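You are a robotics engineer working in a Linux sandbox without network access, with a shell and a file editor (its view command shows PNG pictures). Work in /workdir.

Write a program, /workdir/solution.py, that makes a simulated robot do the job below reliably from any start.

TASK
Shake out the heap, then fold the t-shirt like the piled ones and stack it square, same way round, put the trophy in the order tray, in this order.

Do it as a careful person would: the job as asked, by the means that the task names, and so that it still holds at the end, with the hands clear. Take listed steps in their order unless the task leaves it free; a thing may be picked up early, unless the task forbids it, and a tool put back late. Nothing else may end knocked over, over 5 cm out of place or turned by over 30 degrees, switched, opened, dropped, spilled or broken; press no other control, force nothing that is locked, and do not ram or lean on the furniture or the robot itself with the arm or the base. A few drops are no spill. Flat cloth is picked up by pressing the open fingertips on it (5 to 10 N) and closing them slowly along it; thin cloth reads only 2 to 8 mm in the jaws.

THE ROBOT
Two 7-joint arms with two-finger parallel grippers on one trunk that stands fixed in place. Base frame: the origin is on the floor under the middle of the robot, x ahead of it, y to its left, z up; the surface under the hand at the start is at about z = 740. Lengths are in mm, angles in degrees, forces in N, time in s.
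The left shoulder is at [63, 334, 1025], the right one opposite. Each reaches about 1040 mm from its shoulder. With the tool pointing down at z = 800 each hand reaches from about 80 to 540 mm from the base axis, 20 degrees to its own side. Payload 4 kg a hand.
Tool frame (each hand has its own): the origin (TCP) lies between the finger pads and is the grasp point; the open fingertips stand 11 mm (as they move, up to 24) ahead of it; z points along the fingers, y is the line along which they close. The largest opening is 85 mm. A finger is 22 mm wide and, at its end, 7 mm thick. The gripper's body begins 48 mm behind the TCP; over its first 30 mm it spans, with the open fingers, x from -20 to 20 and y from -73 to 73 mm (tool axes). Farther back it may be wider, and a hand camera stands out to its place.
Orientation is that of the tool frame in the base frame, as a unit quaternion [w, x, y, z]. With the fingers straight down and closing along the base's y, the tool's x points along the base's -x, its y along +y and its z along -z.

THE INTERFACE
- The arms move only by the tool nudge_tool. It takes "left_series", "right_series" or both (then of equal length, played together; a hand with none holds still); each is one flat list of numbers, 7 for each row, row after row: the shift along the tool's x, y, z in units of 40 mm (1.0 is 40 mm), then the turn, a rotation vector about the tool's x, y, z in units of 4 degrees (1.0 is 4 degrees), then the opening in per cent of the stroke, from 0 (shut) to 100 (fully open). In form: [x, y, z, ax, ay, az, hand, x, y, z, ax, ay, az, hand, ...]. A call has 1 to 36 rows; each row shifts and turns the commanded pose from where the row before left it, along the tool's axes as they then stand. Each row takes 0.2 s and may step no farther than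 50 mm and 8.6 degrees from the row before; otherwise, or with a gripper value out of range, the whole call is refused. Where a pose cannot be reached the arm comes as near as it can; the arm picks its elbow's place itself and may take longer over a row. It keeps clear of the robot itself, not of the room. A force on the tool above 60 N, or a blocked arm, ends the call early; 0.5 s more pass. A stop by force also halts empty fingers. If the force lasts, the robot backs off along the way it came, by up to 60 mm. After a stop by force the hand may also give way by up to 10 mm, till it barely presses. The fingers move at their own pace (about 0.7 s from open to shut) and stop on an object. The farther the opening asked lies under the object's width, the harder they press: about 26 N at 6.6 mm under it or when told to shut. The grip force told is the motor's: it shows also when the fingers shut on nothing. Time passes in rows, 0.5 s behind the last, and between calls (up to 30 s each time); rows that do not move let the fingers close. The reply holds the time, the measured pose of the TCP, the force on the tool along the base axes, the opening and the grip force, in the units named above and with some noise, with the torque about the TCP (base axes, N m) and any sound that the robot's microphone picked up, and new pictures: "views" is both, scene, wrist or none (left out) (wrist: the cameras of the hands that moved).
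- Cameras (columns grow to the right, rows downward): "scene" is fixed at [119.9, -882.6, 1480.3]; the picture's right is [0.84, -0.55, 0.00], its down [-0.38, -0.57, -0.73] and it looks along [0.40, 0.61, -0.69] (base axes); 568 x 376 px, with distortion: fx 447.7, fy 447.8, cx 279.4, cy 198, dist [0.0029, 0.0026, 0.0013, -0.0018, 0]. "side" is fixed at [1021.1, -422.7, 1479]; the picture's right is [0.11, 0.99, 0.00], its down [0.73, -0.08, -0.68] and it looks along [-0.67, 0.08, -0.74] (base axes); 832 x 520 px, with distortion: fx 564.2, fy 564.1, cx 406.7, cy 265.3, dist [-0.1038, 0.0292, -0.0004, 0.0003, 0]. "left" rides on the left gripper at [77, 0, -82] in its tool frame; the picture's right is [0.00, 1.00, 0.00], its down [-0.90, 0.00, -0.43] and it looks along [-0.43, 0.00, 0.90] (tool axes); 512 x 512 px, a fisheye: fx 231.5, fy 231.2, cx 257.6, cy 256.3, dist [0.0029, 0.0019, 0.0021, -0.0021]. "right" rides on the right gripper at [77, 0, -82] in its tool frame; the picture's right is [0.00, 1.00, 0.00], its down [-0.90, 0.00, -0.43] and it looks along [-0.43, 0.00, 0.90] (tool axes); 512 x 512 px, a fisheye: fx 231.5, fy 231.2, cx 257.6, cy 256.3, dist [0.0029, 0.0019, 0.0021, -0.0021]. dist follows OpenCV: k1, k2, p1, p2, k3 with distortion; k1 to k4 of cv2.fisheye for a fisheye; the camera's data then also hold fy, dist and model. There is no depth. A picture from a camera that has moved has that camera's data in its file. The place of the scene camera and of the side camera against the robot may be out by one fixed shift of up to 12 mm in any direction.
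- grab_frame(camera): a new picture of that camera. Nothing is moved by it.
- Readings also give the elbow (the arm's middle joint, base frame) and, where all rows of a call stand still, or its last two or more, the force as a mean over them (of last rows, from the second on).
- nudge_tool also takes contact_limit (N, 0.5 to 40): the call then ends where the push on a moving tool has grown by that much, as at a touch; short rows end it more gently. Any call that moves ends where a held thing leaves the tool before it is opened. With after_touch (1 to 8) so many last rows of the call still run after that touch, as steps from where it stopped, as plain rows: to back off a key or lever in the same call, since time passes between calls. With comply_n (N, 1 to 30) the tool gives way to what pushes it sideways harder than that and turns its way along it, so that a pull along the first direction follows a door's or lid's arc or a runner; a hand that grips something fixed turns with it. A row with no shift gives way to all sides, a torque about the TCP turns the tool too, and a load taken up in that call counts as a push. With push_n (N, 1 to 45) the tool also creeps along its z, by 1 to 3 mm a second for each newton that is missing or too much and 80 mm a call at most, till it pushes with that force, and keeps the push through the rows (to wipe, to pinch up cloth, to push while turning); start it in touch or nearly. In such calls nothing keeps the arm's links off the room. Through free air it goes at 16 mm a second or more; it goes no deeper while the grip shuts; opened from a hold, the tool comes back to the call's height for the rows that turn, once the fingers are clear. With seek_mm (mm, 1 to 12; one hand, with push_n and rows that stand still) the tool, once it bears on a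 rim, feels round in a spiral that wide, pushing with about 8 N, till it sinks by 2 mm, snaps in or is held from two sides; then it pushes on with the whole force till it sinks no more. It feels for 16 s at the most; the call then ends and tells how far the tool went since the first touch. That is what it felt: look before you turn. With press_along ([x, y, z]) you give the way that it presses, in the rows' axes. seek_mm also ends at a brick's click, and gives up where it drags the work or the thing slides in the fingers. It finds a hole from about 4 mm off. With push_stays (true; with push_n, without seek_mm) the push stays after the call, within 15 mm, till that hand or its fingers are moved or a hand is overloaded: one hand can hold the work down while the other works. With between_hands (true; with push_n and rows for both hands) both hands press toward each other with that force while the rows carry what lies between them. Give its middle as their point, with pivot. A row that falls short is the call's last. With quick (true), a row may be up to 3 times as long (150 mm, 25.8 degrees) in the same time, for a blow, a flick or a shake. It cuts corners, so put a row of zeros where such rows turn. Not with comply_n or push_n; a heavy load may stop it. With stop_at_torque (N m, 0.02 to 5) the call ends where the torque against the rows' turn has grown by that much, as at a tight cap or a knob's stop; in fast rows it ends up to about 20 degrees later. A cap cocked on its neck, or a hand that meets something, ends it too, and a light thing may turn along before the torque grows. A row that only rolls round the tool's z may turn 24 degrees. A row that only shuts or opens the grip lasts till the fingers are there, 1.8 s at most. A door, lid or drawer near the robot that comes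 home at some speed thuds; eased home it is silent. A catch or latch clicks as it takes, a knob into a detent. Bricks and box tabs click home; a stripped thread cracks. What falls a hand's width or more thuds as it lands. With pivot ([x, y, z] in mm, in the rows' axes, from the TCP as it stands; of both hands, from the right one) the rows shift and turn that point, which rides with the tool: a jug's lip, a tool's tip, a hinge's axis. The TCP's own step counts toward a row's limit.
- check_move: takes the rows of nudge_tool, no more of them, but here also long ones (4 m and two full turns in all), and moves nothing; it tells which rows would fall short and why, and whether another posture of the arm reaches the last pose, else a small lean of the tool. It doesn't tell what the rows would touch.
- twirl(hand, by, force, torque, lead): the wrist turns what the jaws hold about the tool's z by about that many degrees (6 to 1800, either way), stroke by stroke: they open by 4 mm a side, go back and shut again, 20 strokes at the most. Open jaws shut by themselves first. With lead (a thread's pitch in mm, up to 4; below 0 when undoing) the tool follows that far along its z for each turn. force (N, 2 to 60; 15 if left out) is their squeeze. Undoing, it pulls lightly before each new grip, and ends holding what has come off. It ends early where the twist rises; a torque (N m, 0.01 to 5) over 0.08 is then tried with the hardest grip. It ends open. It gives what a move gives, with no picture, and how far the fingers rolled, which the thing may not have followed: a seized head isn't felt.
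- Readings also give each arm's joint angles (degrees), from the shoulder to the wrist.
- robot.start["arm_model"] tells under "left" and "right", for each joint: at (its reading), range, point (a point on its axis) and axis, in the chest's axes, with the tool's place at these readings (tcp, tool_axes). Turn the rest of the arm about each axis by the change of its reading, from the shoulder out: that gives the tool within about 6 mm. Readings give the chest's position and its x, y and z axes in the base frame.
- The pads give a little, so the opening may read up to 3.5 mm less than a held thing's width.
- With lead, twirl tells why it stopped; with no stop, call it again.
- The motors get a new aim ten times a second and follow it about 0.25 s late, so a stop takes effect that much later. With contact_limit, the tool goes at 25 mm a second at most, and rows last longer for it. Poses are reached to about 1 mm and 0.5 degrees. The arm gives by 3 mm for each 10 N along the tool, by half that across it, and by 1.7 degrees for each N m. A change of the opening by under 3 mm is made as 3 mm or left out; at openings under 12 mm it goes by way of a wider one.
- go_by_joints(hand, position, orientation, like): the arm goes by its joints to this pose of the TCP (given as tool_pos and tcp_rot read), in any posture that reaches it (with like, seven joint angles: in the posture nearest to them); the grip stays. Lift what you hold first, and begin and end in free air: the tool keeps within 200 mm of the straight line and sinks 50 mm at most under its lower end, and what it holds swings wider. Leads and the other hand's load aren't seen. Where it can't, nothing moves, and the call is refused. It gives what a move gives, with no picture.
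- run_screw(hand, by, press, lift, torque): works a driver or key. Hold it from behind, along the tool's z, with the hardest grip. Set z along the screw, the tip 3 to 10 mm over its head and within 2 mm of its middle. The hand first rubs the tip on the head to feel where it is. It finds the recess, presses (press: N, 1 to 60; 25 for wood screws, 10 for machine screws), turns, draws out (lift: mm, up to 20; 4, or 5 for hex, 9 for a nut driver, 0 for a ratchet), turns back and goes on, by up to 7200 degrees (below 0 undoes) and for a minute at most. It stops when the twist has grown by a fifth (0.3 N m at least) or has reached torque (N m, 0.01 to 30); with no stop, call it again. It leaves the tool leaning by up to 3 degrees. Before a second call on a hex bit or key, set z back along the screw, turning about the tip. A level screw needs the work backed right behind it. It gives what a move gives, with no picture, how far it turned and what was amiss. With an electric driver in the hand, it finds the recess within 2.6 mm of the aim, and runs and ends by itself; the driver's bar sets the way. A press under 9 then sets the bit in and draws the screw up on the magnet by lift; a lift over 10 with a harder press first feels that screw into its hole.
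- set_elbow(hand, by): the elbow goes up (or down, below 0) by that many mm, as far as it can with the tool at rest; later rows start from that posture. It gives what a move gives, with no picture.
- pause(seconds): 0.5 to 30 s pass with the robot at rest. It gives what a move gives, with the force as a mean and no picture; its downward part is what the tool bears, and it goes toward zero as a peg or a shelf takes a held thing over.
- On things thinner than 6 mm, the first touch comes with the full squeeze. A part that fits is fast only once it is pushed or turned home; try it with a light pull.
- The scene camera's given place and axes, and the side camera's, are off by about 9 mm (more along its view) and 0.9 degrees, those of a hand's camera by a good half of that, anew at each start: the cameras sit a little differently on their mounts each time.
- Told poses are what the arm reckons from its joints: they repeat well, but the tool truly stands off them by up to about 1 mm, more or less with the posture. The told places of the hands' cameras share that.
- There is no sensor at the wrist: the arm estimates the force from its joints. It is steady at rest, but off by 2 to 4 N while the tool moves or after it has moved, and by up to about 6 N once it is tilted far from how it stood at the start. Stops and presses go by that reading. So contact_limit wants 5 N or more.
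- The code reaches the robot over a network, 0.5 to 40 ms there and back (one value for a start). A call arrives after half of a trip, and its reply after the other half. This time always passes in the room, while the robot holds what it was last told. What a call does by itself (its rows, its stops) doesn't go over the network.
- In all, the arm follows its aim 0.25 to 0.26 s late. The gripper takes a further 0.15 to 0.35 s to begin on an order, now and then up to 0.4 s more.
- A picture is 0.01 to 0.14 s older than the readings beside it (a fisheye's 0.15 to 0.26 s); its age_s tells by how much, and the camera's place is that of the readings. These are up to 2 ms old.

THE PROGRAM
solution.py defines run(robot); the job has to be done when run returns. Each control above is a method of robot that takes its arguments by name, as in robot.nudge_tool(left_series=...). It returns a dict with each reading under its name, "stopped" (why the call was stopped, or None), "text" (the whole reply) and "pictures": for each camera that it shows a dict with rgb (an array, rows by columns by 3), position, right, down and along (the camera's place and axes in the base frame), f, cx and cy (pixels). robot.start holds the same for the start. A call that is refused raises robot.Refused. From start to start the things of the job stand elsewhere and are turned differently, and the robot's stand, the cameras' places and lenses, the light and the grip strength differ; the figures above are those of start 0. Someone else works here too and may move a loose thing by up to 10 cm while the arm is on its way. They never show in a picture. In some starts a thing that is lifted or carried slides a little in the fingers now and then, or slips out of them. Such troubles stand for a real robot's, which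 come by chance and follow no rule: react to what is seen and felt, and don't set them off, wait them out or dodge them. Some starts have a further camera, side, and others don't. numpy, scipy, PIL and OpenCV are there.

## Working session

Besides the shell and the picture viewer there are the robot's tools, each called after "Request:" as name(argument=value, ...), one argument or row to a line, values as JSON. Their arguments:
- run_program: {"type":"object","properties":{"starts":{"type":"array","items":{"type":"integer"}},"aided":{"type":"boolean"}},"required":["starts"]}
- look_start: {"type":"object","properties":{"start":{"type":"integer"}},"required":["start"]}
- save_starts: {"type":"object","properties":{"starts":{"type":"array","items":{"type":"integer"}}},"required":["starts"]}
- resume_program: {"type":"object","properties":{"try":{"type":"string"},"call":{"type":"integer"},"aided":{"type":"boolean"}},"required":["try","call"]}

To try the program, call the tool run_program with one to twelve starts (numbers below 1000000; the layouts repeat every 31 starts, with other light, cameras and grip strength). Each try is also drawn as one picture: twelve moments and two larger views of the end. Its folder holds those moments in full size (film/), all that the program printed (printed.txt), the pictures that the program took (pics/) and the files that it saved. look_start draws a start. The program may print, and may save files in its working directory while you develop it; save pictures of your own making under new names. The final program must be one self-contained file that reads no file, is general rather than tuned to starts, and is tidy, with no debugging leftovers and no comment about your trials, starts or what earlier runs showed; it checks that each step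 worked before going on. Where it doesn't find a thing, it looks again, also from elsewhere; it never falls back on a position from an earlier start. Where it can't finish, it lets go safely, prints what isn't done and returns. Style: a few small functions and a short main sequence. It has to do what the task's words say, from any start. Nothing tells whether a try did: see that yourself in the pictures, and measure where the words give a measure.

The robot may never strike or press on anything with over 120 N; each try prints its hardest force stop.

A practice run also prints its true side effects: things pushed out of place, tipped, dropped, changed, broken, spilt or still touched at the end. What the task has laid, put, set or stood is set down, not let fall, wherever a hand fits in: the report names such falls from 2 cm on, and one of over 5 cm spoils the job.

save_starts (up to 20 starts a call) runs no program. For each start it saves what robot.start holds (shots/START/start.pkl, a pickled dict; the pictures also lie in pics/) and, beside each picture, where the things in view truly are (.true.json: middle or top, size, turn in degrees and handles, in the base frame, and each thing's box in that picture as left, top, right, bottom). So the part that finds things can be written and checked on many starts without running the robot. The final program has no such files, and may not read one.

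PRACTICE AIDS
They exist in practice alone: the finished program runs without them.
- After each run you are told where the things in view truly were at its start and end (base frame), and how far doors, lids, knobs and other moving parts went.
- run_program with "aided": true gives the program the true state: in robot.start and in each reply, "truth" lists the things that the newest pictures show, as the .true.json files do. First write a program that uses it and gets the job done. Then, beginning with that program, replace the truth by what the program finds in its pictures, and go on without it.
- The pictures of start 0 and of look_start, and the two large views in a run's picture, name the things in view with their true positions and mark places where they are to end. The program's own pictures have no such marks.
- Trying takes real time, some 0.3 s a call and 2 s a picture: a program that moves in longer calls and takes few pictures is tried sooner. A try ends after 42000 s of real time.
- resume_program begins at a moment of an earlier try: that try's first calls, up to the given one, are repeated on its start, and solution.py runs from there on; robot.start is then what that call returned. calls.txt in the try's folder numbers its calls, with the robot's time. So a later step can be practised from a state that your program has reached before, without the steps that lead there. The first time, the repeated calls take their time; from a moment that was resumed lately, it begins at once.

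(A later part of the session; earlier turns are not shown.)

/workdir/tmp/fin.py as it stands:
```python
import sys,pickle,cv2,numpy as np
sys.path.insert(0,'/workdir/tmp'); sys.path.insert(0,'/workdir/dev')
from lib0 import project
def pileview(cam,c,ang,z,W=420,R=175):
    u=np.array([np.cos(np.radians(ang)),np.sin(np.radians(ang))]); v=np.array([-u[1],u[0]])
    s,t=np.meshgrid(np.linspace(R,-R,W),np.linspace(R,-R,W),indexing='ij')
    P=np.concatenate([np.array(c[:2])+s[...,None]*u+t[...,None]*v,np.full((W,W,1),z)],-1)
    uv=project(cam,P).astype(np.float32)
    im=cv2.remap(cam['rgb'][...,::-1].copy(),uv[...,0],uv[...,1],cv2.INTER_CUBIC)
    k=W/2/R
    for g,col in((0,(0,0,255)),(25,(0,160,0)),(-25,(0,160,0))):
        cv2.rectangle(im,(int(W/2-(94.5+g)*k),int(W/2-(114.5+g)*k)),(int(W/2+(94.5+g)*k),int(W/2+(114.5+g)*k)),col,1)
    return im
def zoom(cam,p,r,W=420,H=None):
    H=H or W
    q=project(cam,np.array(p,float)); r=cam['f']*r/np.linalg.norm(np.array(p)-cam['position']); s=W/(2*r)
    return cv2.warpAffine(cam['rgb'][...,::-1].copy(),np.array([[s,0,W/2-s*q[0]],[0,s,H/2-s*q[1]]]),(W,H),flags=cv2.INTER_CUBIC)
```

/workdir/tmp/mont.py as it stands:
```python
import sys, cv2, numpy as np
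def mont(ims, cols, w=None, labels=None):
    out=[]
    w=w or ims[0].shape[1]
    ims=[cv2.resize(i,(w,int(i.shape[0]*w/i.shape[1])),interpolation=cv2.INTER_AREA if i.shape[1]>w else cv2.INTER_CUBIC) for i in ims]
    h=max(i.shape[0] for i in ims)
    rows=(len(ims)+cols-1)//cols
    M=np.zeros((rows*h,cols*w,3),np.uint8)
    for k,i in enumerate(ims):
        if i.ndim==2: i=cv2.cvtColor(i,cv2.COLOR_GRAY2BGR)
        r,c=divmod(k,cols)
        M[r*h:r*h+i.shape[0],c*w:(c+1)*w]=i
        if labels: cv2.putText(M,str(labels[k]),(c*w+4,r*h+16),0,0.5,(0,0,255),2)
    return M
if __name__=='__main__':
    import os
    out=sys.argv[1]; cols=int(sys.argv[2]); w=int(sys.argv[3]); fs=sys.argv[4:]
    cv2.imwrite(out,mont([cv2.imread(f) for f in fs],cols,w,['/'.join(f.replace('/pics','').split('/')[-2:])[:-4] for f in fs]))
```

```bash
cd /workdir && tail -c +28700 solution.py
```

```text
    arms.jump('right', PARK['right'])
        calibrate(arms, 'left', find_pile, PILE_HEIGHT, self.see_pile().centre)
        self.see_pile(self.pile.centre)
        arms.jump('left', PARK['left'])
        calibrate(arms, 'right', find_tray, TRAY_HEIGHT - 2, self.see_tray().centre)
        self.see_tray(self.tray.centre)
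        self.see_trophy()
        self.collar_x = max(330.0, find_edge(Map(arms.look('right', np.array([480.0, -100.0])), 0.0)) + 14)
        self.choose_lane()

    def see_pile(self, *places):
        self.pile = search(self.arms, 'left', find_pile, PILE_HEIGHT, [*places, *LEFT_VIEWS])
        return self.pile

    def see_tray(self, *places):
        self.tray = search(self.arms, 'right', find_tray, TRAY_HEIGHT - 2, [*places, *RIGHT_VIEWS])
        return self.tray

    def see_trophy(self, *places):
        self.trophy = search(self.arms, 'right', find_trophy, TROPHY_HEIGHT - 2, [*places, *RIGHT_VIEWS])
        return self.trophy

    def things(self):
        """The pile's board, the pile, the tray and the trophy, each as a box with its height."""
        board = Box(self.pile.at(7, -3), self.pile.angle, FOLDED_LENGTH + 58, FOLDED_WIDTH + 36)
        return [(board, 8.0), (self.pile, PILE_HEIGHT + 10), (self.tray, TRAY_HEIGHT),
                (Box(self.trophy.centre, 0.0, 56.0, 56.0), TROPHY_HEIGHT)]

    def choose_lane(self):
        def rim(box, _):
            corners = box.corners()
            points = np.linspace(corners, np.roll(corners, 1, 0), 20).reshape(-1, 2)
            return points[:, 1], np.where(np.abs(points[:, 0] - self.collar_x - 135) < 70, 215.0, 168.0)

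        left = np.subtract(*rim(*self.things()[0])).min()
        right = max(np.add(*rim(*thing)).max() for thing in self.things()[2:])
        room = min(25.0, (left - right) / 2)
        self.lane = np.array([self.collar_x + 222, np.clip(-115.0, right + room, left - room)])
        self.left_end = min(left + 160, self.lane[1] + 150)

    def see_shirt(self, height=6.0):
        return search(self.arms, None, lambda view: find_shirt(view, self.things()), height,
                      [self.lane, (680, 330), (680, -100), (620, 500)], z=320.0)


# ---------------------------------------------------------------- shaking out

def shake(arms):
    jerks = [{hand: arms.goal[hand] + [0, 0, rise, 0, 0, 0, 0] for hand in HANDS} for rise in (45, 45, -22, -22, 0)]
    arms.carry(*jerks, pace=140.0)


def lay_across(arms, table, span, path):
    """Lay the hanging shirt down across the lane; the path gives y, from the lane's left edge, and z."""
    arms.carry(*(abreast(np.array([table.lane[0] - 35, table.left_end + y]), z, span, -90, vee=10) for y, z in path))


def fetch(arms, table, end):
    """The left hand pulls a corner of the heap round the far side of the pile, toward the right hand."""
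    way = unit(bearing([table.pile.corners(18)[:, 0].max() + 60 - end[0], -260.0]))
    arms.pinch({'left': aim(end, 6, 180, (0, 0))}, 40, hover=125.0)
    arms.carry(*({'left': aim(end + far * way, z)} for far, z in ((30, 70), (220, 70), (270, 12))))


def spread(arms, table, shirt, tips, depth):
    """Lift the shirt by two tips, stretch it between the hands, shake it and lay it down; tell where they lie."""
    left, right = (inside(shirt, tip, depth) for tip in tips)
    if (left - right) @ unit(70) < 0:
        left, right = right, left
    if norm(right - SHOULDER['right'][:2]) > 850:
        return fetch(arms, table, right)
    angle, span = bearing(left - right) - 90, norm(left - right)
    spots, middle = {'left': left, 'right': right}, table.lane - [70, 0]
    turns = {hand: easier_yaw(hand, spots[hand], level_yaw(hand, spots[hand], angle + 125), -90 - angle) - angle
             for hand in HANDS}
    arms.pinch({hand: aim(spots[hand], 6, angle + turns[hand], (0, 0)) for hand in HANDS}, 40, hover=125.0)
    arms.carry({hand: aim(z=120) for hand in HANDS},
               abreast((left + right + middle) / 3, 450, span, angle, turns, vee=10),
               *(abreast(middle, 450, span, a, turns, vee=10) for a in np.linspace(angle, -90, 4)))
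    arms.carry(abreast(middle, 450, max(span, 400), -90, vee=10), contact_limit=6.0)
    span = norm((arms.goal['left'] - arms.goal['right'])[:2]) - (30 if arms.reply['stopped'] else 5)
    arms.carry(abreast(middle, 400, span, -90, vee=10))
    shake(arms)
    lay_across(arms, table, span, ((130, 400), (105, 345), (-20, 235), (-105, 130), (-195, 45), (-270, 14)))
    return np.array([arms.goal[hand][:2] for hand in HANDS])


def hang_by_hem(arms, table, hem, face_up):
    """Lift the shirt by its hem, shake it, and lay it face down along the lane if the hands can turn so."""
    angle = wrap(hem.angle + 180 * face_up)
    along_lane = abs(angle) < 115
    angle, final = (angle, 0.0) if along_lane else (wrap(angle + 180), -90.0)
    span = hem.width - 40
    spots = abreast(hem.at(-12), 6, span, angle)
    turns = {hand: easier_yaw(hand, spots[hand], angle + 90, final - angle) - angle for hand in HANDS}
    arms.pinch(abreast(hem.at(-12), 6, span, angle, turns), 40)
    arms.carry(abreast(hem.at(-50), 130, span, 0.75 * angle + 0.25 * final, turns, vee=15),
               abreast(table.lane - [50, 0], 440, span, 0.3 * angle + 0.7 * final, turns, vee=10),
               abreast(table.lane - [50, 0], 460, span, final, turns))
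    shake(arms)
    if along_lane:
        arms.carry(*(abreast(np.array([table.collar_x + x, table.lane[1]]), z, span, 0.0)
                     for x, z in ((22, 430), (37, 380), (172, 200), (312, 70), (412, 12))))
    else:
        lay_across(arms, table, span, ((-280, 450), (-280, 300), (-210, 130), (-100, 45), (-20, 14)))
    return along_lane


def shake_out(arms, table):
    """Work the shirt until it lies flat and face down in the lane, its collar toward the robot."""
    hung, laid, failures = 0, None, 0
    for _ in range(MOST_SHAKES):
        try:
            shirt = table.see_shirt()
        except Trouble:
            persist(5, Missed, draw_off_pile, arms, table)
            shirt = table.see_shirt()
        hem, table.stacked = find_hem(shirt), False
        if hem and lies_flat(shirt, hem, table.lane):
            return body_width(shirt, hem)
        try:
            depth = 24 + arms.deeper(11)
            if not hem or failures > 1:
                hung, laid = 0, spread(arms, table, shirt, next_tips(shirt, laid), depth)
            elif hung >= (2 if shows_collar(shirt, hem) and hem.width > 298 else 1) and not shirt.face_up:
                sleeves = [corner(shirt.outline, hem.angle + way) for way in (100, -100)]
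                hung, laid = 0, spread(arms, table, shirt, sleeves, depth)
            else:
                hung, laid = hung + 1 if hang_by_hem(arms, table, hem, shirt.face_up) else 0, None
            failures = 0
        except Trouble:
            hung, laid, failures = 0, None, failures + 1
            put_down(arms, table)
        arms.withdraw()
    raise Trouble('the shirt did not come to lie flat')


def draw_off_pile(arms, table):
    """Take back a shirt that lies badly on the pile."""
    if not table.stacked:
        raise Trouble('the shirt was not found')
    spot = table.pile.at(-70 + arms.deeper(60))
    arms.pinch({'left': aim(spot, PILE_HEIGHT + 24, 180, (0, 0))}, 70, hover=60.0, push=8.0)
    arms.carry({'left': aim(z=450)})
    put_down(arms, table)
    arms.withdraw()
    table.see_pile(table.pile.centre)


def put_down(arms, table):
    """Lay a shirt that is still held along the lane, with one hand."""
    hand, other = HANDS if 'left' in arms.holding() else HANDS[::-1]
    if hand in arms.holding() and arms.goal[hand][2] > TABLE + 40:
        arms.grip([other], 50)
        arms.move({other: PARK[other]}, slack=80.0)
        arms.move(*({hand: aim(table.lane + [x, 0], z, lean=(0, 0))}
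                    for x, z in ((170, 450), (150, 380), (0, 180), (-170, 12))), slack=80.0)


# ---------------------------------------------------------------- folding

def fold_side(arms, table, side, width):
    """Fold the left (1) or right (-1) side in, one hand at the sleeve and one at the hem."""
    near, far = HANDS[::-1] if side > 0 else HANDS
    shirt = table.see_shirt()
    crease = find_crease(shirt, side, width)
    along, out = crease.local(cells(shirt)).T * [[1], [side]]
    inward, spots, arcs = -side * unit(crease.angle + 90), {}, {}
    for hand, place, depth, give in ((near, 108, 15, 24), (far, crease.length - 28, 11, 5)):
        edge = np.argmax(out - 0.6 * np.abs(along - place + arms.deeper(8)))
        reach = out[edge] - depth - arms.deeper(5)
        start, radius = crease.at(along[edge], side * reach), reach - give
        lean = (33, side * np.clip(0.09 * side * start[1] - 9, 12, 40)) if hand == near else (0, 0)
        spots[hand] = aim(start, 6, 180 + bearing(lean), lean)
        arcs[hand] = [aim(start + radius * (1 - np.cos(t)) * inward, 10 + 4 * t + 0.7 * radius * np.sin(t))
                      for t in np.linspace(0, np.pi, 7)[1:]]
    arms.pinch(spots, 33)
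    arms.carry(*({hand: arcs[hand][k] for hand in HANDS} for k in range(6)), pace=30.0)
    for _ in range(3):
        excess = {near: beyond(arms.picture(near), crease, side, 20, 200),
                  far: beyond(arms.picture(far), crease, side, crease.length - 90, crease.length)}
        arms.carry({hand: aim(arms.goal[hand][:2] + 2 * excess[hand] * inward) for hand in HANDS}, pace=15.0)
        if max(excess.values()) < 6:
            break
    arms.move({hand: aim(z=17) for hand in HANDS})
    arms.withdraw(30)
    if out.max() < SLEEVE_REACH:
        stroke_in(arms, far, crease)


def stroke_in(arms, hand, crease):
    """Stroke inward over the folded side, so that the tip of a doubled sleeve does not stand out."""
    def over(out, z):
        return aim(crease.at(125, SIDE[hand] * out), z, 180, (0, SIDE[hand] * 20), 0)

    arms.park()
    arms.jump(hand, over(30, 180))
    arms.grip([hand], 0)
    arms.move({hand: over(30, 16)})
    arms.move({hand: over(-10, 16)}, {hand: over(-65, 22)}, {hand: over(-85, 70)}, pace=14.0)
    arms.withdraw()


def see_folded(table, lengths, height):
    """The folded shirt's box and its far end, if its length lies between those two and it is square."""
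    shirt = table.see_shirt(height)
    box = along_middle(shirt)
    if not (lengths[0] < box.length < lengths[1] and abs(box.width - FOLDED_WIDTH) < 24
            and shirt.area > 0.75 * box.length * box.width):
        raise Trouble('the fold is not square')
    return box, far_end(shirt, box)


def fold_across(arms, table):
    """Lay the hem on the collar."""
    strip, hem = see_folded(table, (395, 475), 16.0)
    crease = FOLDED_LENGTH + 12 - strip.length / 2
    start, span = hem.at(-17 - arms.deeper(5)), max(hem.width - 38 - arms.deeper(10), 96)
    radius = strip.local(start)[0] - crease

    def over(place, z, vee=12):
        return abreast(place, z, span, strip.angle, CAMERAS_OUT, vee=vee)

    arms.pinch({hand: levelled(hand, spot) for hand, spot in over(start, 12, 18).items()}, 46, push=8.0, thick=1.8)
    arms.carry(*(over(strip.at(crease + radius * np.cos(t)), 8 + 150 * np.sin(t) + 25 * t / np.pi)
                 for t in np.radians([20, 45, 70, 95, 120, 145, 165, 178])), pace=35.0)
    arms.withdraw(30)


def stack(arms, table):
    """Lift the folded shirt by its fold and lay it from the pile's far edge on, so that it turns face up.

    If its shoulders come to lie to one side, lift it again and lay it turned against that.
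    """
    pile = table.see_pile(table.pile.centre)
    packet, fold = see_folded(table, (FOLDED_LENGTH - 40, FOLDED_LENGTH + 25), 18.0)
    past_fingers = packet.length / 2 - packet.local(fold.centre)[0]
    bed = pile._replace(centre=pile.at(0.7 * past_fingers - 2))
    span, edge, top = max(fold.width - 46 - arms.deeper(8), 105), FOLDED_LENGTH / 2, PILE_HEIGHT

    def over(box, along, z, **rest):
        return abreast(box.at(along), z, span, box.angle, CAMERAS_OUT, vee=12, **rest)

    def lay_on(box):
        arms.carry(over(box, edge + 45, top + 250), pace=35.0)
        arms.carry(*(over(box, edge - back, top + z)
                     for back, z in ((-42, 176), (10, 174), (53, 143), (106, 92), (155, 51), (193, 26))), pace=25.0)

    arms.pinch(over(fold, -3 - arms.deeper(4), 22, tilt=-15), 58, push=9.0, scoop=-14 * unit(fold.angle), thick=3.8)
    arms.carry(over(fold, -60, 110), over(fold, -130, top + 250), pace=35.0)
    table.stacked = True
    lay_on(bed)
    aside = np.mean([SIDE[hand] * shoulder(arms.picture(hand), pile, SIDE[hand]) for hand in HANDS])
    if abs(aside) > 10:
        arms.carry(over(bed, -40, top + 110), over(bed, 40, top + 210), pace=30.0)
        bed = bed._replace(centre=bed.at(0, -0.45 * aside), angle=bed.angle - np.degrees(aside / 220))
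        lay_on(bed)
    arms.move(over(bed, 11 - edge, top + 26, grip=60), over(bed, -14 - edge, top + 34), pace=5.0)
    arms.withdraw(60)


def check_stack(arms, table):
    """The new top shirt has to show its print where the old one did, and no cloth may stand out from the pile."""
    arms.park()
    camera, pile = arms.look('left', table.pile.centre), table.pile
    top, view = find_pile(Map(camera, PILE_HEIGHT + 30)), Map(camera, PILE_HEIGHT + 4)
    outline = pile.local(first(view.nearest_first(blobs(view.coloured, 20000)), 'pile').outline)
    overhang = np.abs(outline).max(0) - np.array([pile.length, pile.width]) / 2
    chest = np.abs(pile.local(top.at(40)) - [47, 0])
    if abs(wrap(top.angle - pile.angle)) > 8 or (chest > (29, 22)).any() or (overhang > (26, 22)).any():
        raise Trouble('the shirt does not lie square on the pile')


def fold_and_stack(arms, table):
    width = shake_out(arms, table)
    for step, *details in ((fold_side, -1, width), (fold_side, 1, width), (fold_across,), (stack,)):
        persist(4, Missed, step, arms, table, *details)
    check_stack(arms, table)


# ---------------------------------------------------------------- the trophy

def take_trophy(arms, table):
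    """Grip the trophy by its cup, after a last look from just above it."""
    arms.move({'right': aim(table.trophy.centre, TROPHY_HEIGHT + 20, 180, (0, 0), 100)})
    if norm(find_trophy(Map(arms.picture('right'), TROPHY_HEIGHT - 2)).centre - table.trophy.centre) > 13:
        raise Missed('the trophy was moved')
    arms.move({'right': aim(z=TROPHY_HEIGHT - 35)}, contact_limit=8.0)
    arms.grip(['right'], TROPHY_GRIP)
    arms.carry({'right': aim(z=TROPHY_HEIGHT + 11)})


def near_tray(arms, table):
    """Bring the trophy just short of the tray, and tell where the tray's middle is now."""
    for _ in range(4):
        arms.carry({'right': aim(table.tray.centre - [80, 0])})
        expected, table.tray = table.tray, find_tray(Map(arms.picture('right'), TRAY_HEIGHT - 2))
        if norm(table.tray.centre - expected.centre) < 15:
            return table.tray.centre
    raise Trouble('the tray did not keep its place')


def set_down(arms, place):
    if arms.holding():
        arms.move({'right': aim(place)})
        arms.move({'right': aim(z=6)}, contact_limit=6.0)
    arms.withdraw(100)


def see_fallen(arms, place):
    mouth = search(arms, 'right', find_trophy, TROPHY_WIDTH / 2, [place], z=240.0).fallen
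    if not mouth:
        raise Trouble('the trophy does not lie on its side')
    return mouth


def take_fallen(arms, spot):
    arms.jump('right', np.array([*spot[:2], TABLE + 180, *spot[3:]]))
    arms.move({'right': aim(z=90, grip=85)})
    arms.move({'right': spot}, contact_limit=8.0)
    arms.grip(['right'], TROPHY_GRIP)


def stand_up(arms, table):
    """Take the fallen trophy by its foot into the lane; there tip it up by its cup, over the edge of the foot."""
    mouth, place = see_fallen(arms, table.trophy.centre), table.lane - [90, 0]
    foot = mouth.at(11 - TROPHY_HEIGHT)
    take_fallen(arms, aim(foot, TRAY_HEIGHT + 2, easier_yaw('right', foot, mouth.angle), (0, 0)))
    arms.carry({'right': aim(z=85)}, {'right': aim(place, yaw=outward('right', place) + 90)}, pace=25.0)
    set_down(arms, place)
    mouth = see_fallen(arms, place)
    start, *arc = (aim(mouth.at(78 * unit(t)[0] - TROPHY_HEIGHT), 80 * unit(t)[1], mouth.angle + 180,
                       (t - 33) * unit(mouth.angle)) for t in np.linspace(8, 98, 10))
    take_fallen(arms, start)
    arms.carry(*({'right': goal} for goal in arc), pace=8.0)
    arms.withdraw(100)


def place_trophy(arms, table):
    arms.park()
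    likely = [table.trophy.centre]
    for _ in range(9):
        trophy, tray = table.see_trophy(*likely), table.see_tray(table.tray.centre)
        try:
            if trophy.fallen:
                stand_up(arms, table)
            elif (np.abs(tray.local(trophy.centre)) > np.array([tray.length, tray.width]) / 2 - 25).any():
                take_trophy(arms, table)
                set_down(arms, near_tray(arms, table))
            else:
                return
        except Trouble as trouble:
            print('Trying again:', trouble)
            set_down(arms, trophy.centre)
        likely = [table.tray.centre, trophy.centre]
    raise Trouble('the trophy is not in the tray')


# ---------------------------------------------------------------- the job

def persist(tries, kind, step, arms, table, *details):
    """Do a step; after trouble of that kind, lay down what is held and do it anew."""
    for left in reversed(range(tries)):
        try:
            return step(arms, table, *details)
        except kind as trouble:
            put_down(arms, table)
            arms.withdraw()
            if not left:
                raise
            print('Trying again:', trouble)


def run(robot):
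    arms, to_do = Arms(robot), ['fold and stack the t-shirt', 'put the trophy in the order tray']
    try:
        table = Table(arms)
        persist(MOST_ROUNDS, Trouble, fold_and_stack, arms, table)
        to_do.pop(0)
        place_trophy(arms, table)
    except Trouble as trouble:
        with suppress(Trouble):
            arms.withdraw(100)
        print(f'Not done: {"; ".join(to_do)} ({trouble})')
```

View /workdir/runs/047_start1012/film.png

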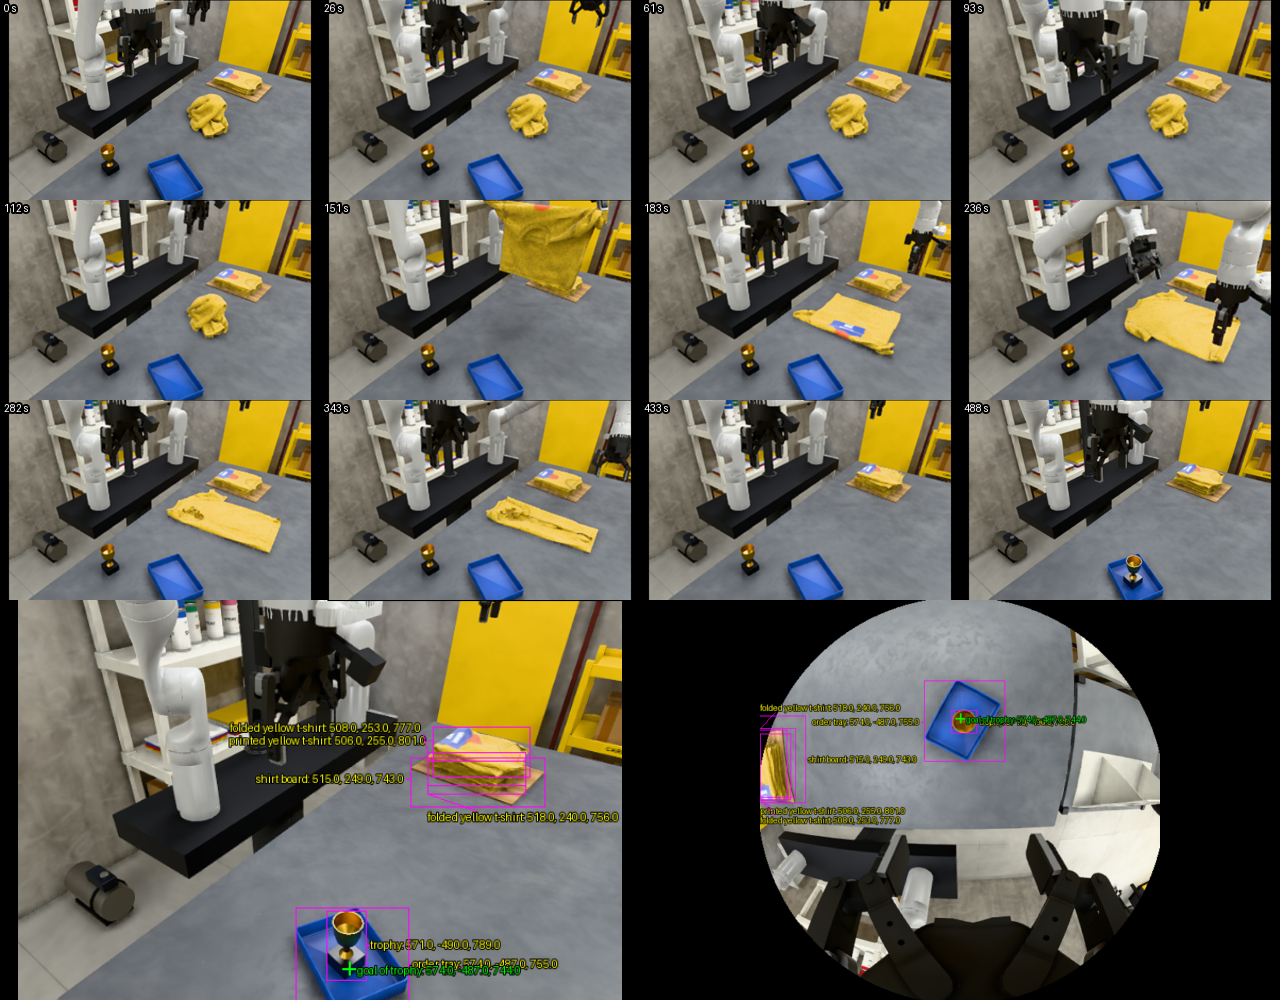

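Request:
run_program(
  starts=[1024,1025,1026,1027,1028,1029,1030,1031,1032,1033,1034,1035],
)

```text
start 1024: the program ran to its end; ended at 1162 s after 459 calls; force stops 0; side effects: none; picture: runs/048_start1024/film.png
truly, at the start (base frame, mm): printed yellow t-shirt middle [679.0, 358.0, 772.0], its own corners (two of the hem, then the upper outer ends) [[689.0, 280.0, 741.0], [675.0, 351.0, 741.0], [773.0, 415.0, 741.0], [606.0, 298.0, 741.0]], the middle of its top edge [695.0, 444.0, 745.0], 20% lying open; trophy middle [411.0, -558.0, 785.0], turned 170.0 degrees; order tray top [572.0, -599.0, 744.0], turned -90.0 degrees; folded yellow t-shirt middle [446.0, 103.0, 777.0], turned -76.0 degrees; folded yellow t-shirt middle [459.0, 105.0, 756.0], turned -78.0 degrees; shirt board middle [453.0, 102.0, 743.0], turned -77.0 degrees
truly, at the end (base frame, mm): printed yellow t-shirt middle [443.0, 108.0, 802.0], its own corners (two of the hem, then the upper outer ends) [[524.0, 175.0, 792.0], [542.0, 96.0, 802.0], [469.0, 67.0, 799.0], [460.0, 160.0, 810.0]], the middle of its top edge [551.0, 139.0, 789.0], 26% lying open; trophy middle [571.0, -599.0, 789.0], turned 170.0 degrees; order tray top [572.0, -599.0, 744.0], turned -90.0 degrees; order tray middle [572.0, -599.0, 755.0], turned -90.0 degrees
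Trying again: the fold is not square
Trying again: the shirt did not come to lie flat
Trying again: stopped in row 2 (right hand): the held thing left the tool; the commanded pose is now the measured one

start 1025: the program ran to its end; ended at 472 s after 205 calls; force stops 0; side effects: none; picture: runs/048_start1025/film.png
truly, at the start (base frame, mm): printed yellow t-shirt middle [457.0, -99.0, 772.0], its own corners (two of the hem, then the upper outer ends) [[536.0, -95.0, 741.0], [464.0, -104.0, 741.0], [408.0, -1.0, 741.0], [512.0, -176.0, 741.0]], the middle of its top edge [373.0, -77.0, 745.0], 20% lying open; trophy middle [320.0, -508.0, 785.0], turned -67.0 degrees; order tray top [501.0, -419.0, 744.0], turned -96.0 degrees; order tray middle [501.0, -419.0, 755.0], turned -96.0 degrees; folded yellow t-shirt middle [437.0, 174.0, 777.0], turned -86.0 degrees; folded yellow t-shirt middle [450.0, 170.0, 756.0], turned -88.0 degrees; shirt board middle [444.0, 171.0, 743.0], turned -87.0 degrees
truly, at the end (base frame, mm): printed yellow t-shirt middle [431.0, 174.0, 802.0], its own corners (two of the hem, then the upper outer ends) [[533.0, 210.0, 794.0], [523.0, 175.0, 799.0], [439.0, 119.0, 803.0], [450.0, 168.0, 799.0]], the middle of its top edge [541.0, 164.0, 789.0], 26% lying open; trophy middle [495.0, -423.0, 789.0], turned -66.0 degrees; order tray top [501.0, -422.0, 744.0], turned -95.0 degrees; order tray middle [501.0, -422.0, 755.0], turned -95.0 degrees; folded yellow t-shirt middle [437.0, 174.0, 777.0], turned -86.0 degrees

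start 1026: the program ran to its end; ended at 499 s after 208 calls; force stops 0; side effects: none; picture: runs/048_start1026/film.png
truly, at the start (base frame, mm): printed yellow t-shirt middle [507.0, -99.0, 772.0], its own corners (two of the hem, then the upper outer ends) [[586.0, -95.0, 741.0], [514.0, -104.0, 741.0], [458.0, -1.0, 741.0], [562.0, -176.0, 741.0]], the middle of its top edge [423.0, -77.0, 745.0], 20% lying open; trophy middle [354.0, -457.0, 785.0], turned -16.0 degrees; order tray top [592.0, -491.0, 744.0], turned -104.0 degrees; order tray middle [592.0, -491.0, 755.0], turned -104.0 degrees; folded yellow t-shirt middle [511.0, 204.0, 777.0], turned -81.0 degrees; folded yellow t-shirt middle [525.0, 204.0, 756.0], turned -84.0 degrees; shirt board middle [519.0, 202.0, 743.0], turned -82.0 degrees
truly, at the end (base frame, mm): printed yellow t-shirt middle [503.0, 209.0, 803.0], its own corners (two of the hem, then the upper outer ends) [[576.0, 266.0, 792.0], [595.0, 204.0, 800.0], [551.0, 190.0, 796.0], [551.0, 249.0, 801.0]], the middle of its top edge [618.0, 225.0, 789.0], 27% lying open; trophy middle [592.0, -491.0, 789.0], turned -16.0 degrees; order tray top [592.0, -491.0, 744.0], turned -104.0 degrees; order tray middle [592.0, -491.0, 755.0], turned -104.0 degrees; folded yellow t-shirt middle [511.0, 204.0, 777.0], turned -81.0 degrees; folded yellow t-shirt middle [525.0, 204.0, 756.0], turned -84.0 degrees

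start 1027: the program ran to its end; ended at 505 s after 219 calls; force stops 0; side effects: none; picture: runs/048_start1027/film.png
truly, at the start (base frame, mm): printed yellow t-shirt middle [513.0, -81.0, 772.0], its own corners (two of the hem, then the upper outer ends) [[434.0, -85.0, 741.0], [506.0, -76.0, 741.0], [562.0, -179.0, 741.0], [458.0, -4.0, 741.0]], the middle of its top edge [597.0, -103.0, 745.0], 21% lying open; trophy middle [334.0, -435.0, 785.0], turned 117.0 degrees; order tray top [561.0, -417.0, 744.0], turned -55.0 degrees; order tray middle [561.0, -417.0, 755.0], turned -55.0 degrees
truly, at the end (base frame, mm): printed yellow t-shirt middle [529.0, 313.0, 803.0], its own corners (two of the hem, then the upper outer ends) [[645.0, 306.0, 789.0], [572.0, 252.0, 800.0], [531.0, 254.0, 808.0], [568.0, 289.0, 802.0]], the middle of its top edge [637.0, 262.0, 788.0], 28% lying open; trophy middle [561.0, -416.0, 789.0], turned 117.0 degrees; order tray top [561.0, -417.0, 744.0], turned -55.0 degrees; order tray middle [561.0, -417.0, 755.0], turned -55.0 degrees; folded yellow t-shirt middle [530.0, 307.0, 777.0], turned -115.0 degrees; folded yellow t-shirt middle [535.0, 301.0, 756.0], turned -118.0 degrees; shirt board middle [535.0, 301.0, 743.0], turned -117.0 degrees
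Trying again: a pinch caught too little cloth

start 1028: the program ran to its end; ended at 474 s after 194 calls; force stops 0; side effects: none; picture: runs/048_start1028/film.png
truly, at the start (base frame, mm): printed yellow t-shirt middle [463.0, -131.0, 772.0], its own corners (two of the hem, then the upper outer ends) [[384.0, -135.0, 741.0], [456.0, -126.0, 741.0], [512.0, -229.0, 741.0], [408.0, -54.0, 741.0]], the middle of its top edge [547.0, -153.0, 745.0], 21% lying open; trophy middle [386.0, -457.0, 785.0], turned 131.0 degrees; order tray top [550.0, -462.0, 744.0], turned -90.0 degrees; order tray middle [550.0, -462.0, 755.0], turned -90.0 degrees; folded yellow t-shirt middle [408.0, 283.0, 777.0], turned -103.0 degrees; folded yellow t-shirt middle [415.0, 271.0, 756.0], turned -105.0 degrees
truly, at the end (base frame, mm): printed yellow t-shirt middle [395.0, 287.0, 802.0], its own corners (two of the hem, then the upper outer ends) [[494.0, 278.0, 793.0], [478.0, 245.0, 795.0], [404.0, 244.0, 798.0], [437.0, 296.0, 798.0]], the middle of its top edge [512.0, 262.0, 789.0], 27% lying open; trophy middle [549.0, -460.0, 789.0], turned 125.0 degrees; order tray top [550.0, -462.0, 744.0], turned -90.0 degrees; order tray middle [550.0, -462.0, 755.0], turned -90.0 degrees; folded yellow t-shirt middle [408.0, 283.0, 777.0], turned -103.0 degrees; folded yellow t-shirt middle [415.0, 271.0, 756.0], turned -105.0 degrees; shirt board middle [413.0, 278.0, 743.0], turned -104.0 degrees

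start 1029: the program ran to its end; ended at 479 s after 205 calls; force stops 0; side effects: none; picture: runs/048_start1029/film.png
truly, at the start (base frame, mm): printed yellow t-shirt middle [513.0, -181.0, 772.0], its own corners (two of the hem, then the upper outer ends) [[434.0, -185.0, 741.0], [506.0, -176.0, 741.0], [562.0, -279.0, 741.0], [458.0, -104.0, 741.0]], the middle of its top edge [597.0, -203.0, 745.0], 21% lying open; trophy middle [370.0, -516.0, 785.0], turned -170.0 degrees; order tray top [585.0, -537.0, 744.0], turned -66.0 degrees; order tray middle [585.0, -537.0, 755.0], turned -66.0 degrees; folded yellow t-shirt middle [479.0, 150.0, 777.0], turned -79.0 degrees; folded yellow t-shirt middle [493.0, 151.0, 756.0], turned -81.0 degrees; shirt board middle [486.0, 148.0, 743.0], turned -80.0 degrees
truly, at the end (base frame, mm): printed yellow t-shirt middle [467.0, 151.0, 801.0], its own corners (two of the hem, then the upper outer ends) [[558.0, 227.0, 792.0], [563.0, 151.0, 802.0], [472.0, 102.0, 800.0], [518.0, 161.0, 797.0]], the middle of its top edge [582.0, 173.0, 791.0], 27% lying open; trophy middle [585.0, -539.0, 789.0], turned -170.0 degrees; order tray top [585.0, -537.0, 744.0], turned -66.0 degrees; order tray middle [585.0, -537.0, 755.0], turned -66.0 degrees

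start 1030: the program ran to its end; ended at 477 s after 205 calls; force stops 0; side effects: none; picture: runs/048_start1030/film.png
truly, at the start (base frame, mm): printed yellow t-shirt middle [507.0, -99.0, 772.0], its own corners (two of the hem, then the upper outer ends) [[586.0, -95.0, 741.0], [514.0, -104.0, 741.0], [458.0, -1.0, 741.0], [562.0, -176.0, 741.0]], the middle of its top edge [423.0, -77.0, 745.0], 20% lying open; trophy middle [334.0, -432.0, 785.0], turned -94.0 degrees; order tray top [626.0, -502.0, 744.0], turned -115.0 degrees; order tray middle [626.0, -502.0, 755.0], turned -115.0 degrees
truly, at the end (base frame, mm): printed yellow t-shirt middle [432.0, 340.0, 802.0], its own corners (two of the hem, then the upper outer ends) [[534.0, 366.0, 798.0], [525.0, 327.0, 801.0], [465.0, 273.0, 799.0], [441.0, 340.0, 809.0]], the middle of its top edge [546.0, 343.0, 789.0], 25% lying open; trophy middle [626.0, -503.0, 789.0], turned -95.0 degrees; order tray top [626.0, -502.0, 744.0], turned -115.0 degrees; folded yellow t-shirt middle [442.0, 338.0, 777.0], turned -90.0 degrees; order tray middle [626.0, -502.0, 755.0], turned -115.0 degrees; folded yellow t-shirt middle [452.0, 329.0, 756.0], turned -93.0 degrees; shirt board middle [448.0, 335.0, 743.0], turned -91.0 degrees

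start 1031: the program ran to its end; ended at 463 s after 197 calls; force stops 0; side effects: none; picture: runs/048_start1031/film.png
truly, at the start (base frame, mm): printed yellow t-shirt middle [507.0, -199.0, 772.0], its own corners (two of the hem, then the upper outer ends) [[586.0, -195.0, 741.0], [514.0, -204.0, 741.0], [458.0, -101.0, 741.0], [562.0, -276.0, 741.0]], the middle of its top edge [423.0, -177.0, 745.0], 20% lying open; trophy middle [444.0, -542.0, 785.0], turned 33.0 degrees; order tray top [611.0, -518.0, 744.0], turned -66.0 degrees; folded yellow t-shirt middle [449.0, 201.0, 777.0], turned -102.0 degrees; folded yellow t-shirt middle [456.0, 188.0, 756.0], turned -105.0 degrees; shirt board middle [455.0, 196.0, 743.0], turned -103.0 degrees
truly, at the end (base frame, mm): printed yellow t-shirt middle [443.0, 206.0, 802.0], its own corners (two of the hem, then the upper outer ends) [[541.0, 253.0, 792.0], [532.0, 174.0, 795.0], [461.0, 167.0, 808.0], [468.0, 225.0, 802.0]], the middle of its top edge [554.0, 167.0, 789.0], 28% lying open; trophy middle [612.0, -519.0, 789.0], turned 33.0 degrees; order tray top [611.0, -518.0, 744.0], turned -66.0 degrees; order tray middle [611.0, -518.0, 755.0], turned -66.0 degrees; folded yellow t-shirt middle [449.0, 201.0, 777.0], turned -102.0 degrees; folded yellow t-shirt middle [456.0, 188.0, 756.0], turned -105.0 degrees; shirt board middle [454.0, 196.0, 743.0], turned -103.0 degrees

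start 1032: the program ran to its end; ended at 473 s after 200 calls; force stops 0; side effects: none; picture: runs/048_start1032/film.png
truly, at the start (base frame, mm): printed yellow t-shirt middle [513.0, -81.0, 772.0], its own corners (two of the hem, then the upper outer ends) [[434.0, -85.0, 741.0], [506.0, -76.0, 741.0], [562.0, -179.0, 741.0], [458.0, -4.0, 741.0]], the middle of its top edge [597.0, -103.0, 745.0], 21% lying open; trophy middle [407.0, -467.0, 785.0], turned -116.0 degrees; order tray top [598.0, -396.0, 744.0], turned -65.0 degrees; order tray middle [598.0, -396.0, 755.0], turned -65.0 degrees; folded yellow t-shirt middle [503.0, 302.0, 777.0], turned -108.0 degrees; folded yellow t-shirt middle [509.0, 292.0, 756.0], turned -111.0 degrees; shirt board middle [508.0, 296.0, 743.0], turned -109.0 degrees
truly, at the end (base frame, mm): printed yellow t-shirt middle [496.0, 298.0, 802.0], its own corners (two of the hem, then the upper outer ends) [[590.0, 279.0, 798.0], [555.0, 251.0, 798.0], [490.0, 265.0, 802.0], [551.0, 271.0, 798.0]], the middle of its top edge [608.0, 250.0, 787.0], 28% lying open; trophy middle [591.0, -401.0, 789.0], turned -116.0 degrees; order tray top [598.0, -396.0, 744.0], turned -65.0 degrees; order tray middle [598.0, -396.0, 755.0], turned -65.0 degrees; folded yellow t-shirt middle [503.0, 302.0, 777.0], turned -108.0 degrees; folded yellow t-shirt middle [509.0, 292.0, 756.0], turned -111.0 degrees; shirt board middle [508.0, 296.0, 743.0], turned -109.0 degrees

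start 1033: the program ran to its end; ended at 466 s after 206 calls; force stops 0; side effects: none; picture: runs/048_start1033/film.png
truly, at the start (base frame, mm): printed yellow t-shirt middle [607.0, -99.0, 772.0], its own corners (two of the hem, then the upper outer ends) [[686.0, -95.0, 741.0], [614.0, -104.0, 741.0], [558.0, -1.0, 741.0], [662.0, -176.0, 741.0]], the middle of its top edge [523.0, -77.0, 745.0], 20% lying open; trophy middle [475.0, -418.0, 785.0], turned 2.0 degrees; order tray top [612.0, -432.0, 744.0], turned 178.0 degrees; order tray middle [612.0, -432.0, 755.0], turned 178.0 degrees
truly, at the end (base frame, mm): printed yellow t-shirt middle [595.0, 363.0, 802.0], its own corners (two of the hem, then the upper outer ends) [[709.0, 374.0, 797.0], [655.0, 286.0, 792.0], [602.0, 340.0, 804.0], [609.0, 393.0, 796.0]], the middle of its top edge [702.0, 329.0, 789.0], 27% lying open; trophy middle [611.0, -434.0, 789.0], turned 2.0 degrees; order tray top [612.0, -432.0, 744.0], turned 178.0 degrees; order tray middle [612.0, -432.0, 755.0], turned 178.0 degrees; folded yellow t-shirt middle [601.0, 364.0, 777.0], turned -111.0 degrees; folded yellow t-shirt middle [606.0, 356.0, 756.0], turned -114.0 degrees; shirt board middle [606.0, 358.0, 743.0], turned -112.0 degrees

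start 1034: the program ran to its end; ended at 520 s after 207 calls; force stops 0; side effects: none; picture: runs/048_start1034/film.png
truly, at the start (base frame, mm): printed yellow t-shirt middle [513.0, -131.0, 772.0], its own corners (two of the hem, then the upper outer ends) [[434.0, -135.0, 741.0], [506.0, -126.0, 741.0], [562.0, -229.0, 741.0], [458.0, -54.0, 741.0]], the middle of its top edge [597.0, -153.0, 745.0], 21% lying open; trophy middle [346.0, -474.0, 785.0], turned -96.0 degrees; order tray top [492.0, -503.0, 744.0], turned -22.0 degrees; order tray middle [492.0, -503.0, 755.0], turned -22.0 degrees; folded yellow t-shirt middle [462.0, 208.0, 777.0], turned -95.0 degrees; folded yellow t-shirt middle [471.0, 195.0, 756.0], turned -97.0 degrees; shirt board middle [468.0, 204.0, 743.0], turned -96.0 degrees
truly, at the end (base frame, mm): printed yellow t-shirt middle [459.0, 211.0, 803.0], its own corners (two of the hem, then the upper outer ends) [[568.0, 244.0, 798.0], [552.0, 170.0, 798.0], [458.0, 155.0, 802.0], [467.0, 233.0, 802.0]], the middle of its top edge [578.0, 206.0, 793.0], 27% lying open; trophy middle [483.0, -501.0, 789.0], turned -97.0 degrees; order tray top [492.0, -503.0, 744.0], turned -22.0 degrees; order tray middle [492.0, -503.0, 755.0], turned -22.0 degrees; folded yellow t-shirt middle [462.0, 208.0, 777.0], turned -95.0 degrees; folded yellow t-shirt middle [471.0, 195.0, 756.0], turned -97.0 degrees; shirt board middle [468.0, 204.0, 743.0], turned -96.0 degrees
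Trying again: a pinch caught too little cloth

start 1035: the program ran to its end; ended at 531 s after 232 calls; force stops 0; side effects: none; picture: runs/048_start1035/film.png
truly, at the start (base frame, mm): printed yellow t-shirt middle [724.0, 499.0, 772.0], its own corners (two of the hem, then the upper outer ends) [[730.0, 420.0, 741.0], [720.0, 492.0, 741.0], [821.0, 551.0, 741.0], [648.0, 442.0, 741.0]], the middle of its top edge [744.0, 583.0, 745.0], 21% lying open; trophy middle [366.0, -395.0, 785.0], turned -36.0 degrees; order tray top [562.0, -366.0, 744.0], turned -87.0 degrees; folded yellow t-shirt middle [494.0, 280.0, 777.0], turned -86.0 degrees; folded yellow t-shirt middle [507.0, 275.0, 756.0], turned -88.0 degrees; shirt board middle [501.0, 277.0, 743.0], turned -87.0 degrees; order tray middle [562.0, -366.0, 755.0], turned -87.0 degrees
truly, at the end (base frame, mm): printed yellow t-shirt middle [493.0, 283.0, 801.0], its own corners (two of the hem, then the upper outer ends) [[583.0, 327.0, 793.0], [582.0, 266.0, 795.0], [533.0, 224.0, 798.0], [509.0, 299.0, 793.0]], the middle of its top edge [608.0, 292.0, 787.0], 28% lying open; trophy middle [556.0, -371.0, 789.0], turned -35.0 degrees; order tray top [562.0, -366.0, 744.0], turned -87.0 degrees; order tray middle [562.0, -366.0, 755.0], turned -87.0 degrees; folded yellow t-shirt middle [494.0, 280.0, 777.0], turned -86.0 degrees; folded yellow t-shirt middle [507.0, 275.0, 756.0], turned -88.0 degrees; shirt board middle [501.0, 277.0, 743.0], turned -87.0 degrees
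```

```bash
cd /workdir && python3 tmp/u.py 048 4 420
```

```text
1024 0 468_left.png chest [8. 4.] a 0.7 sil [-122. -107.] [135.  99.]
1025 0 215_left.png chest [ 1. -6.] a -3.2 sil [-119. -104.] [130.  94.]
1026 0 219_left.png chest [1. 3.] a 0.4 sil [-123. -107.] [135. 105.]
1027 0 229_left.png chest [ 8. 11.] a -0.5 sil [-116. -102.] [127. 102.]
1028 0 204_left.png chest [-4.  3.] a -2.1 sil [-121. -106.] [133.  96.]
1029 0 215_left.png chest [-8.  5.] a 4.6 sil [-120. -105.] [130. 105.]
1030 0 214_left.png chest [1. 5.] a -0.9 sil [-119. -103.] [130.  95.]
1031 0 207_left.png chest [ 7. -6.] a -0.3 sil [-120. -105.] [132. 108.]
1032 0 209_left.png chest [11. -8.] a -3.4 sil [-120. -106.] [133.  96.]
1033 0 216_left.png chest [ 9. -3.] a -1.0 sil [-122. -109.] [136.  97.]
1034 0 219_left.png chest [2. 5.] a -1.7 sil [-122. -106.] [133. 111.]
1035 0 245_left.png chest [14.  4.] a 0.4 sil [-120. -104.] [128. 102.]
```

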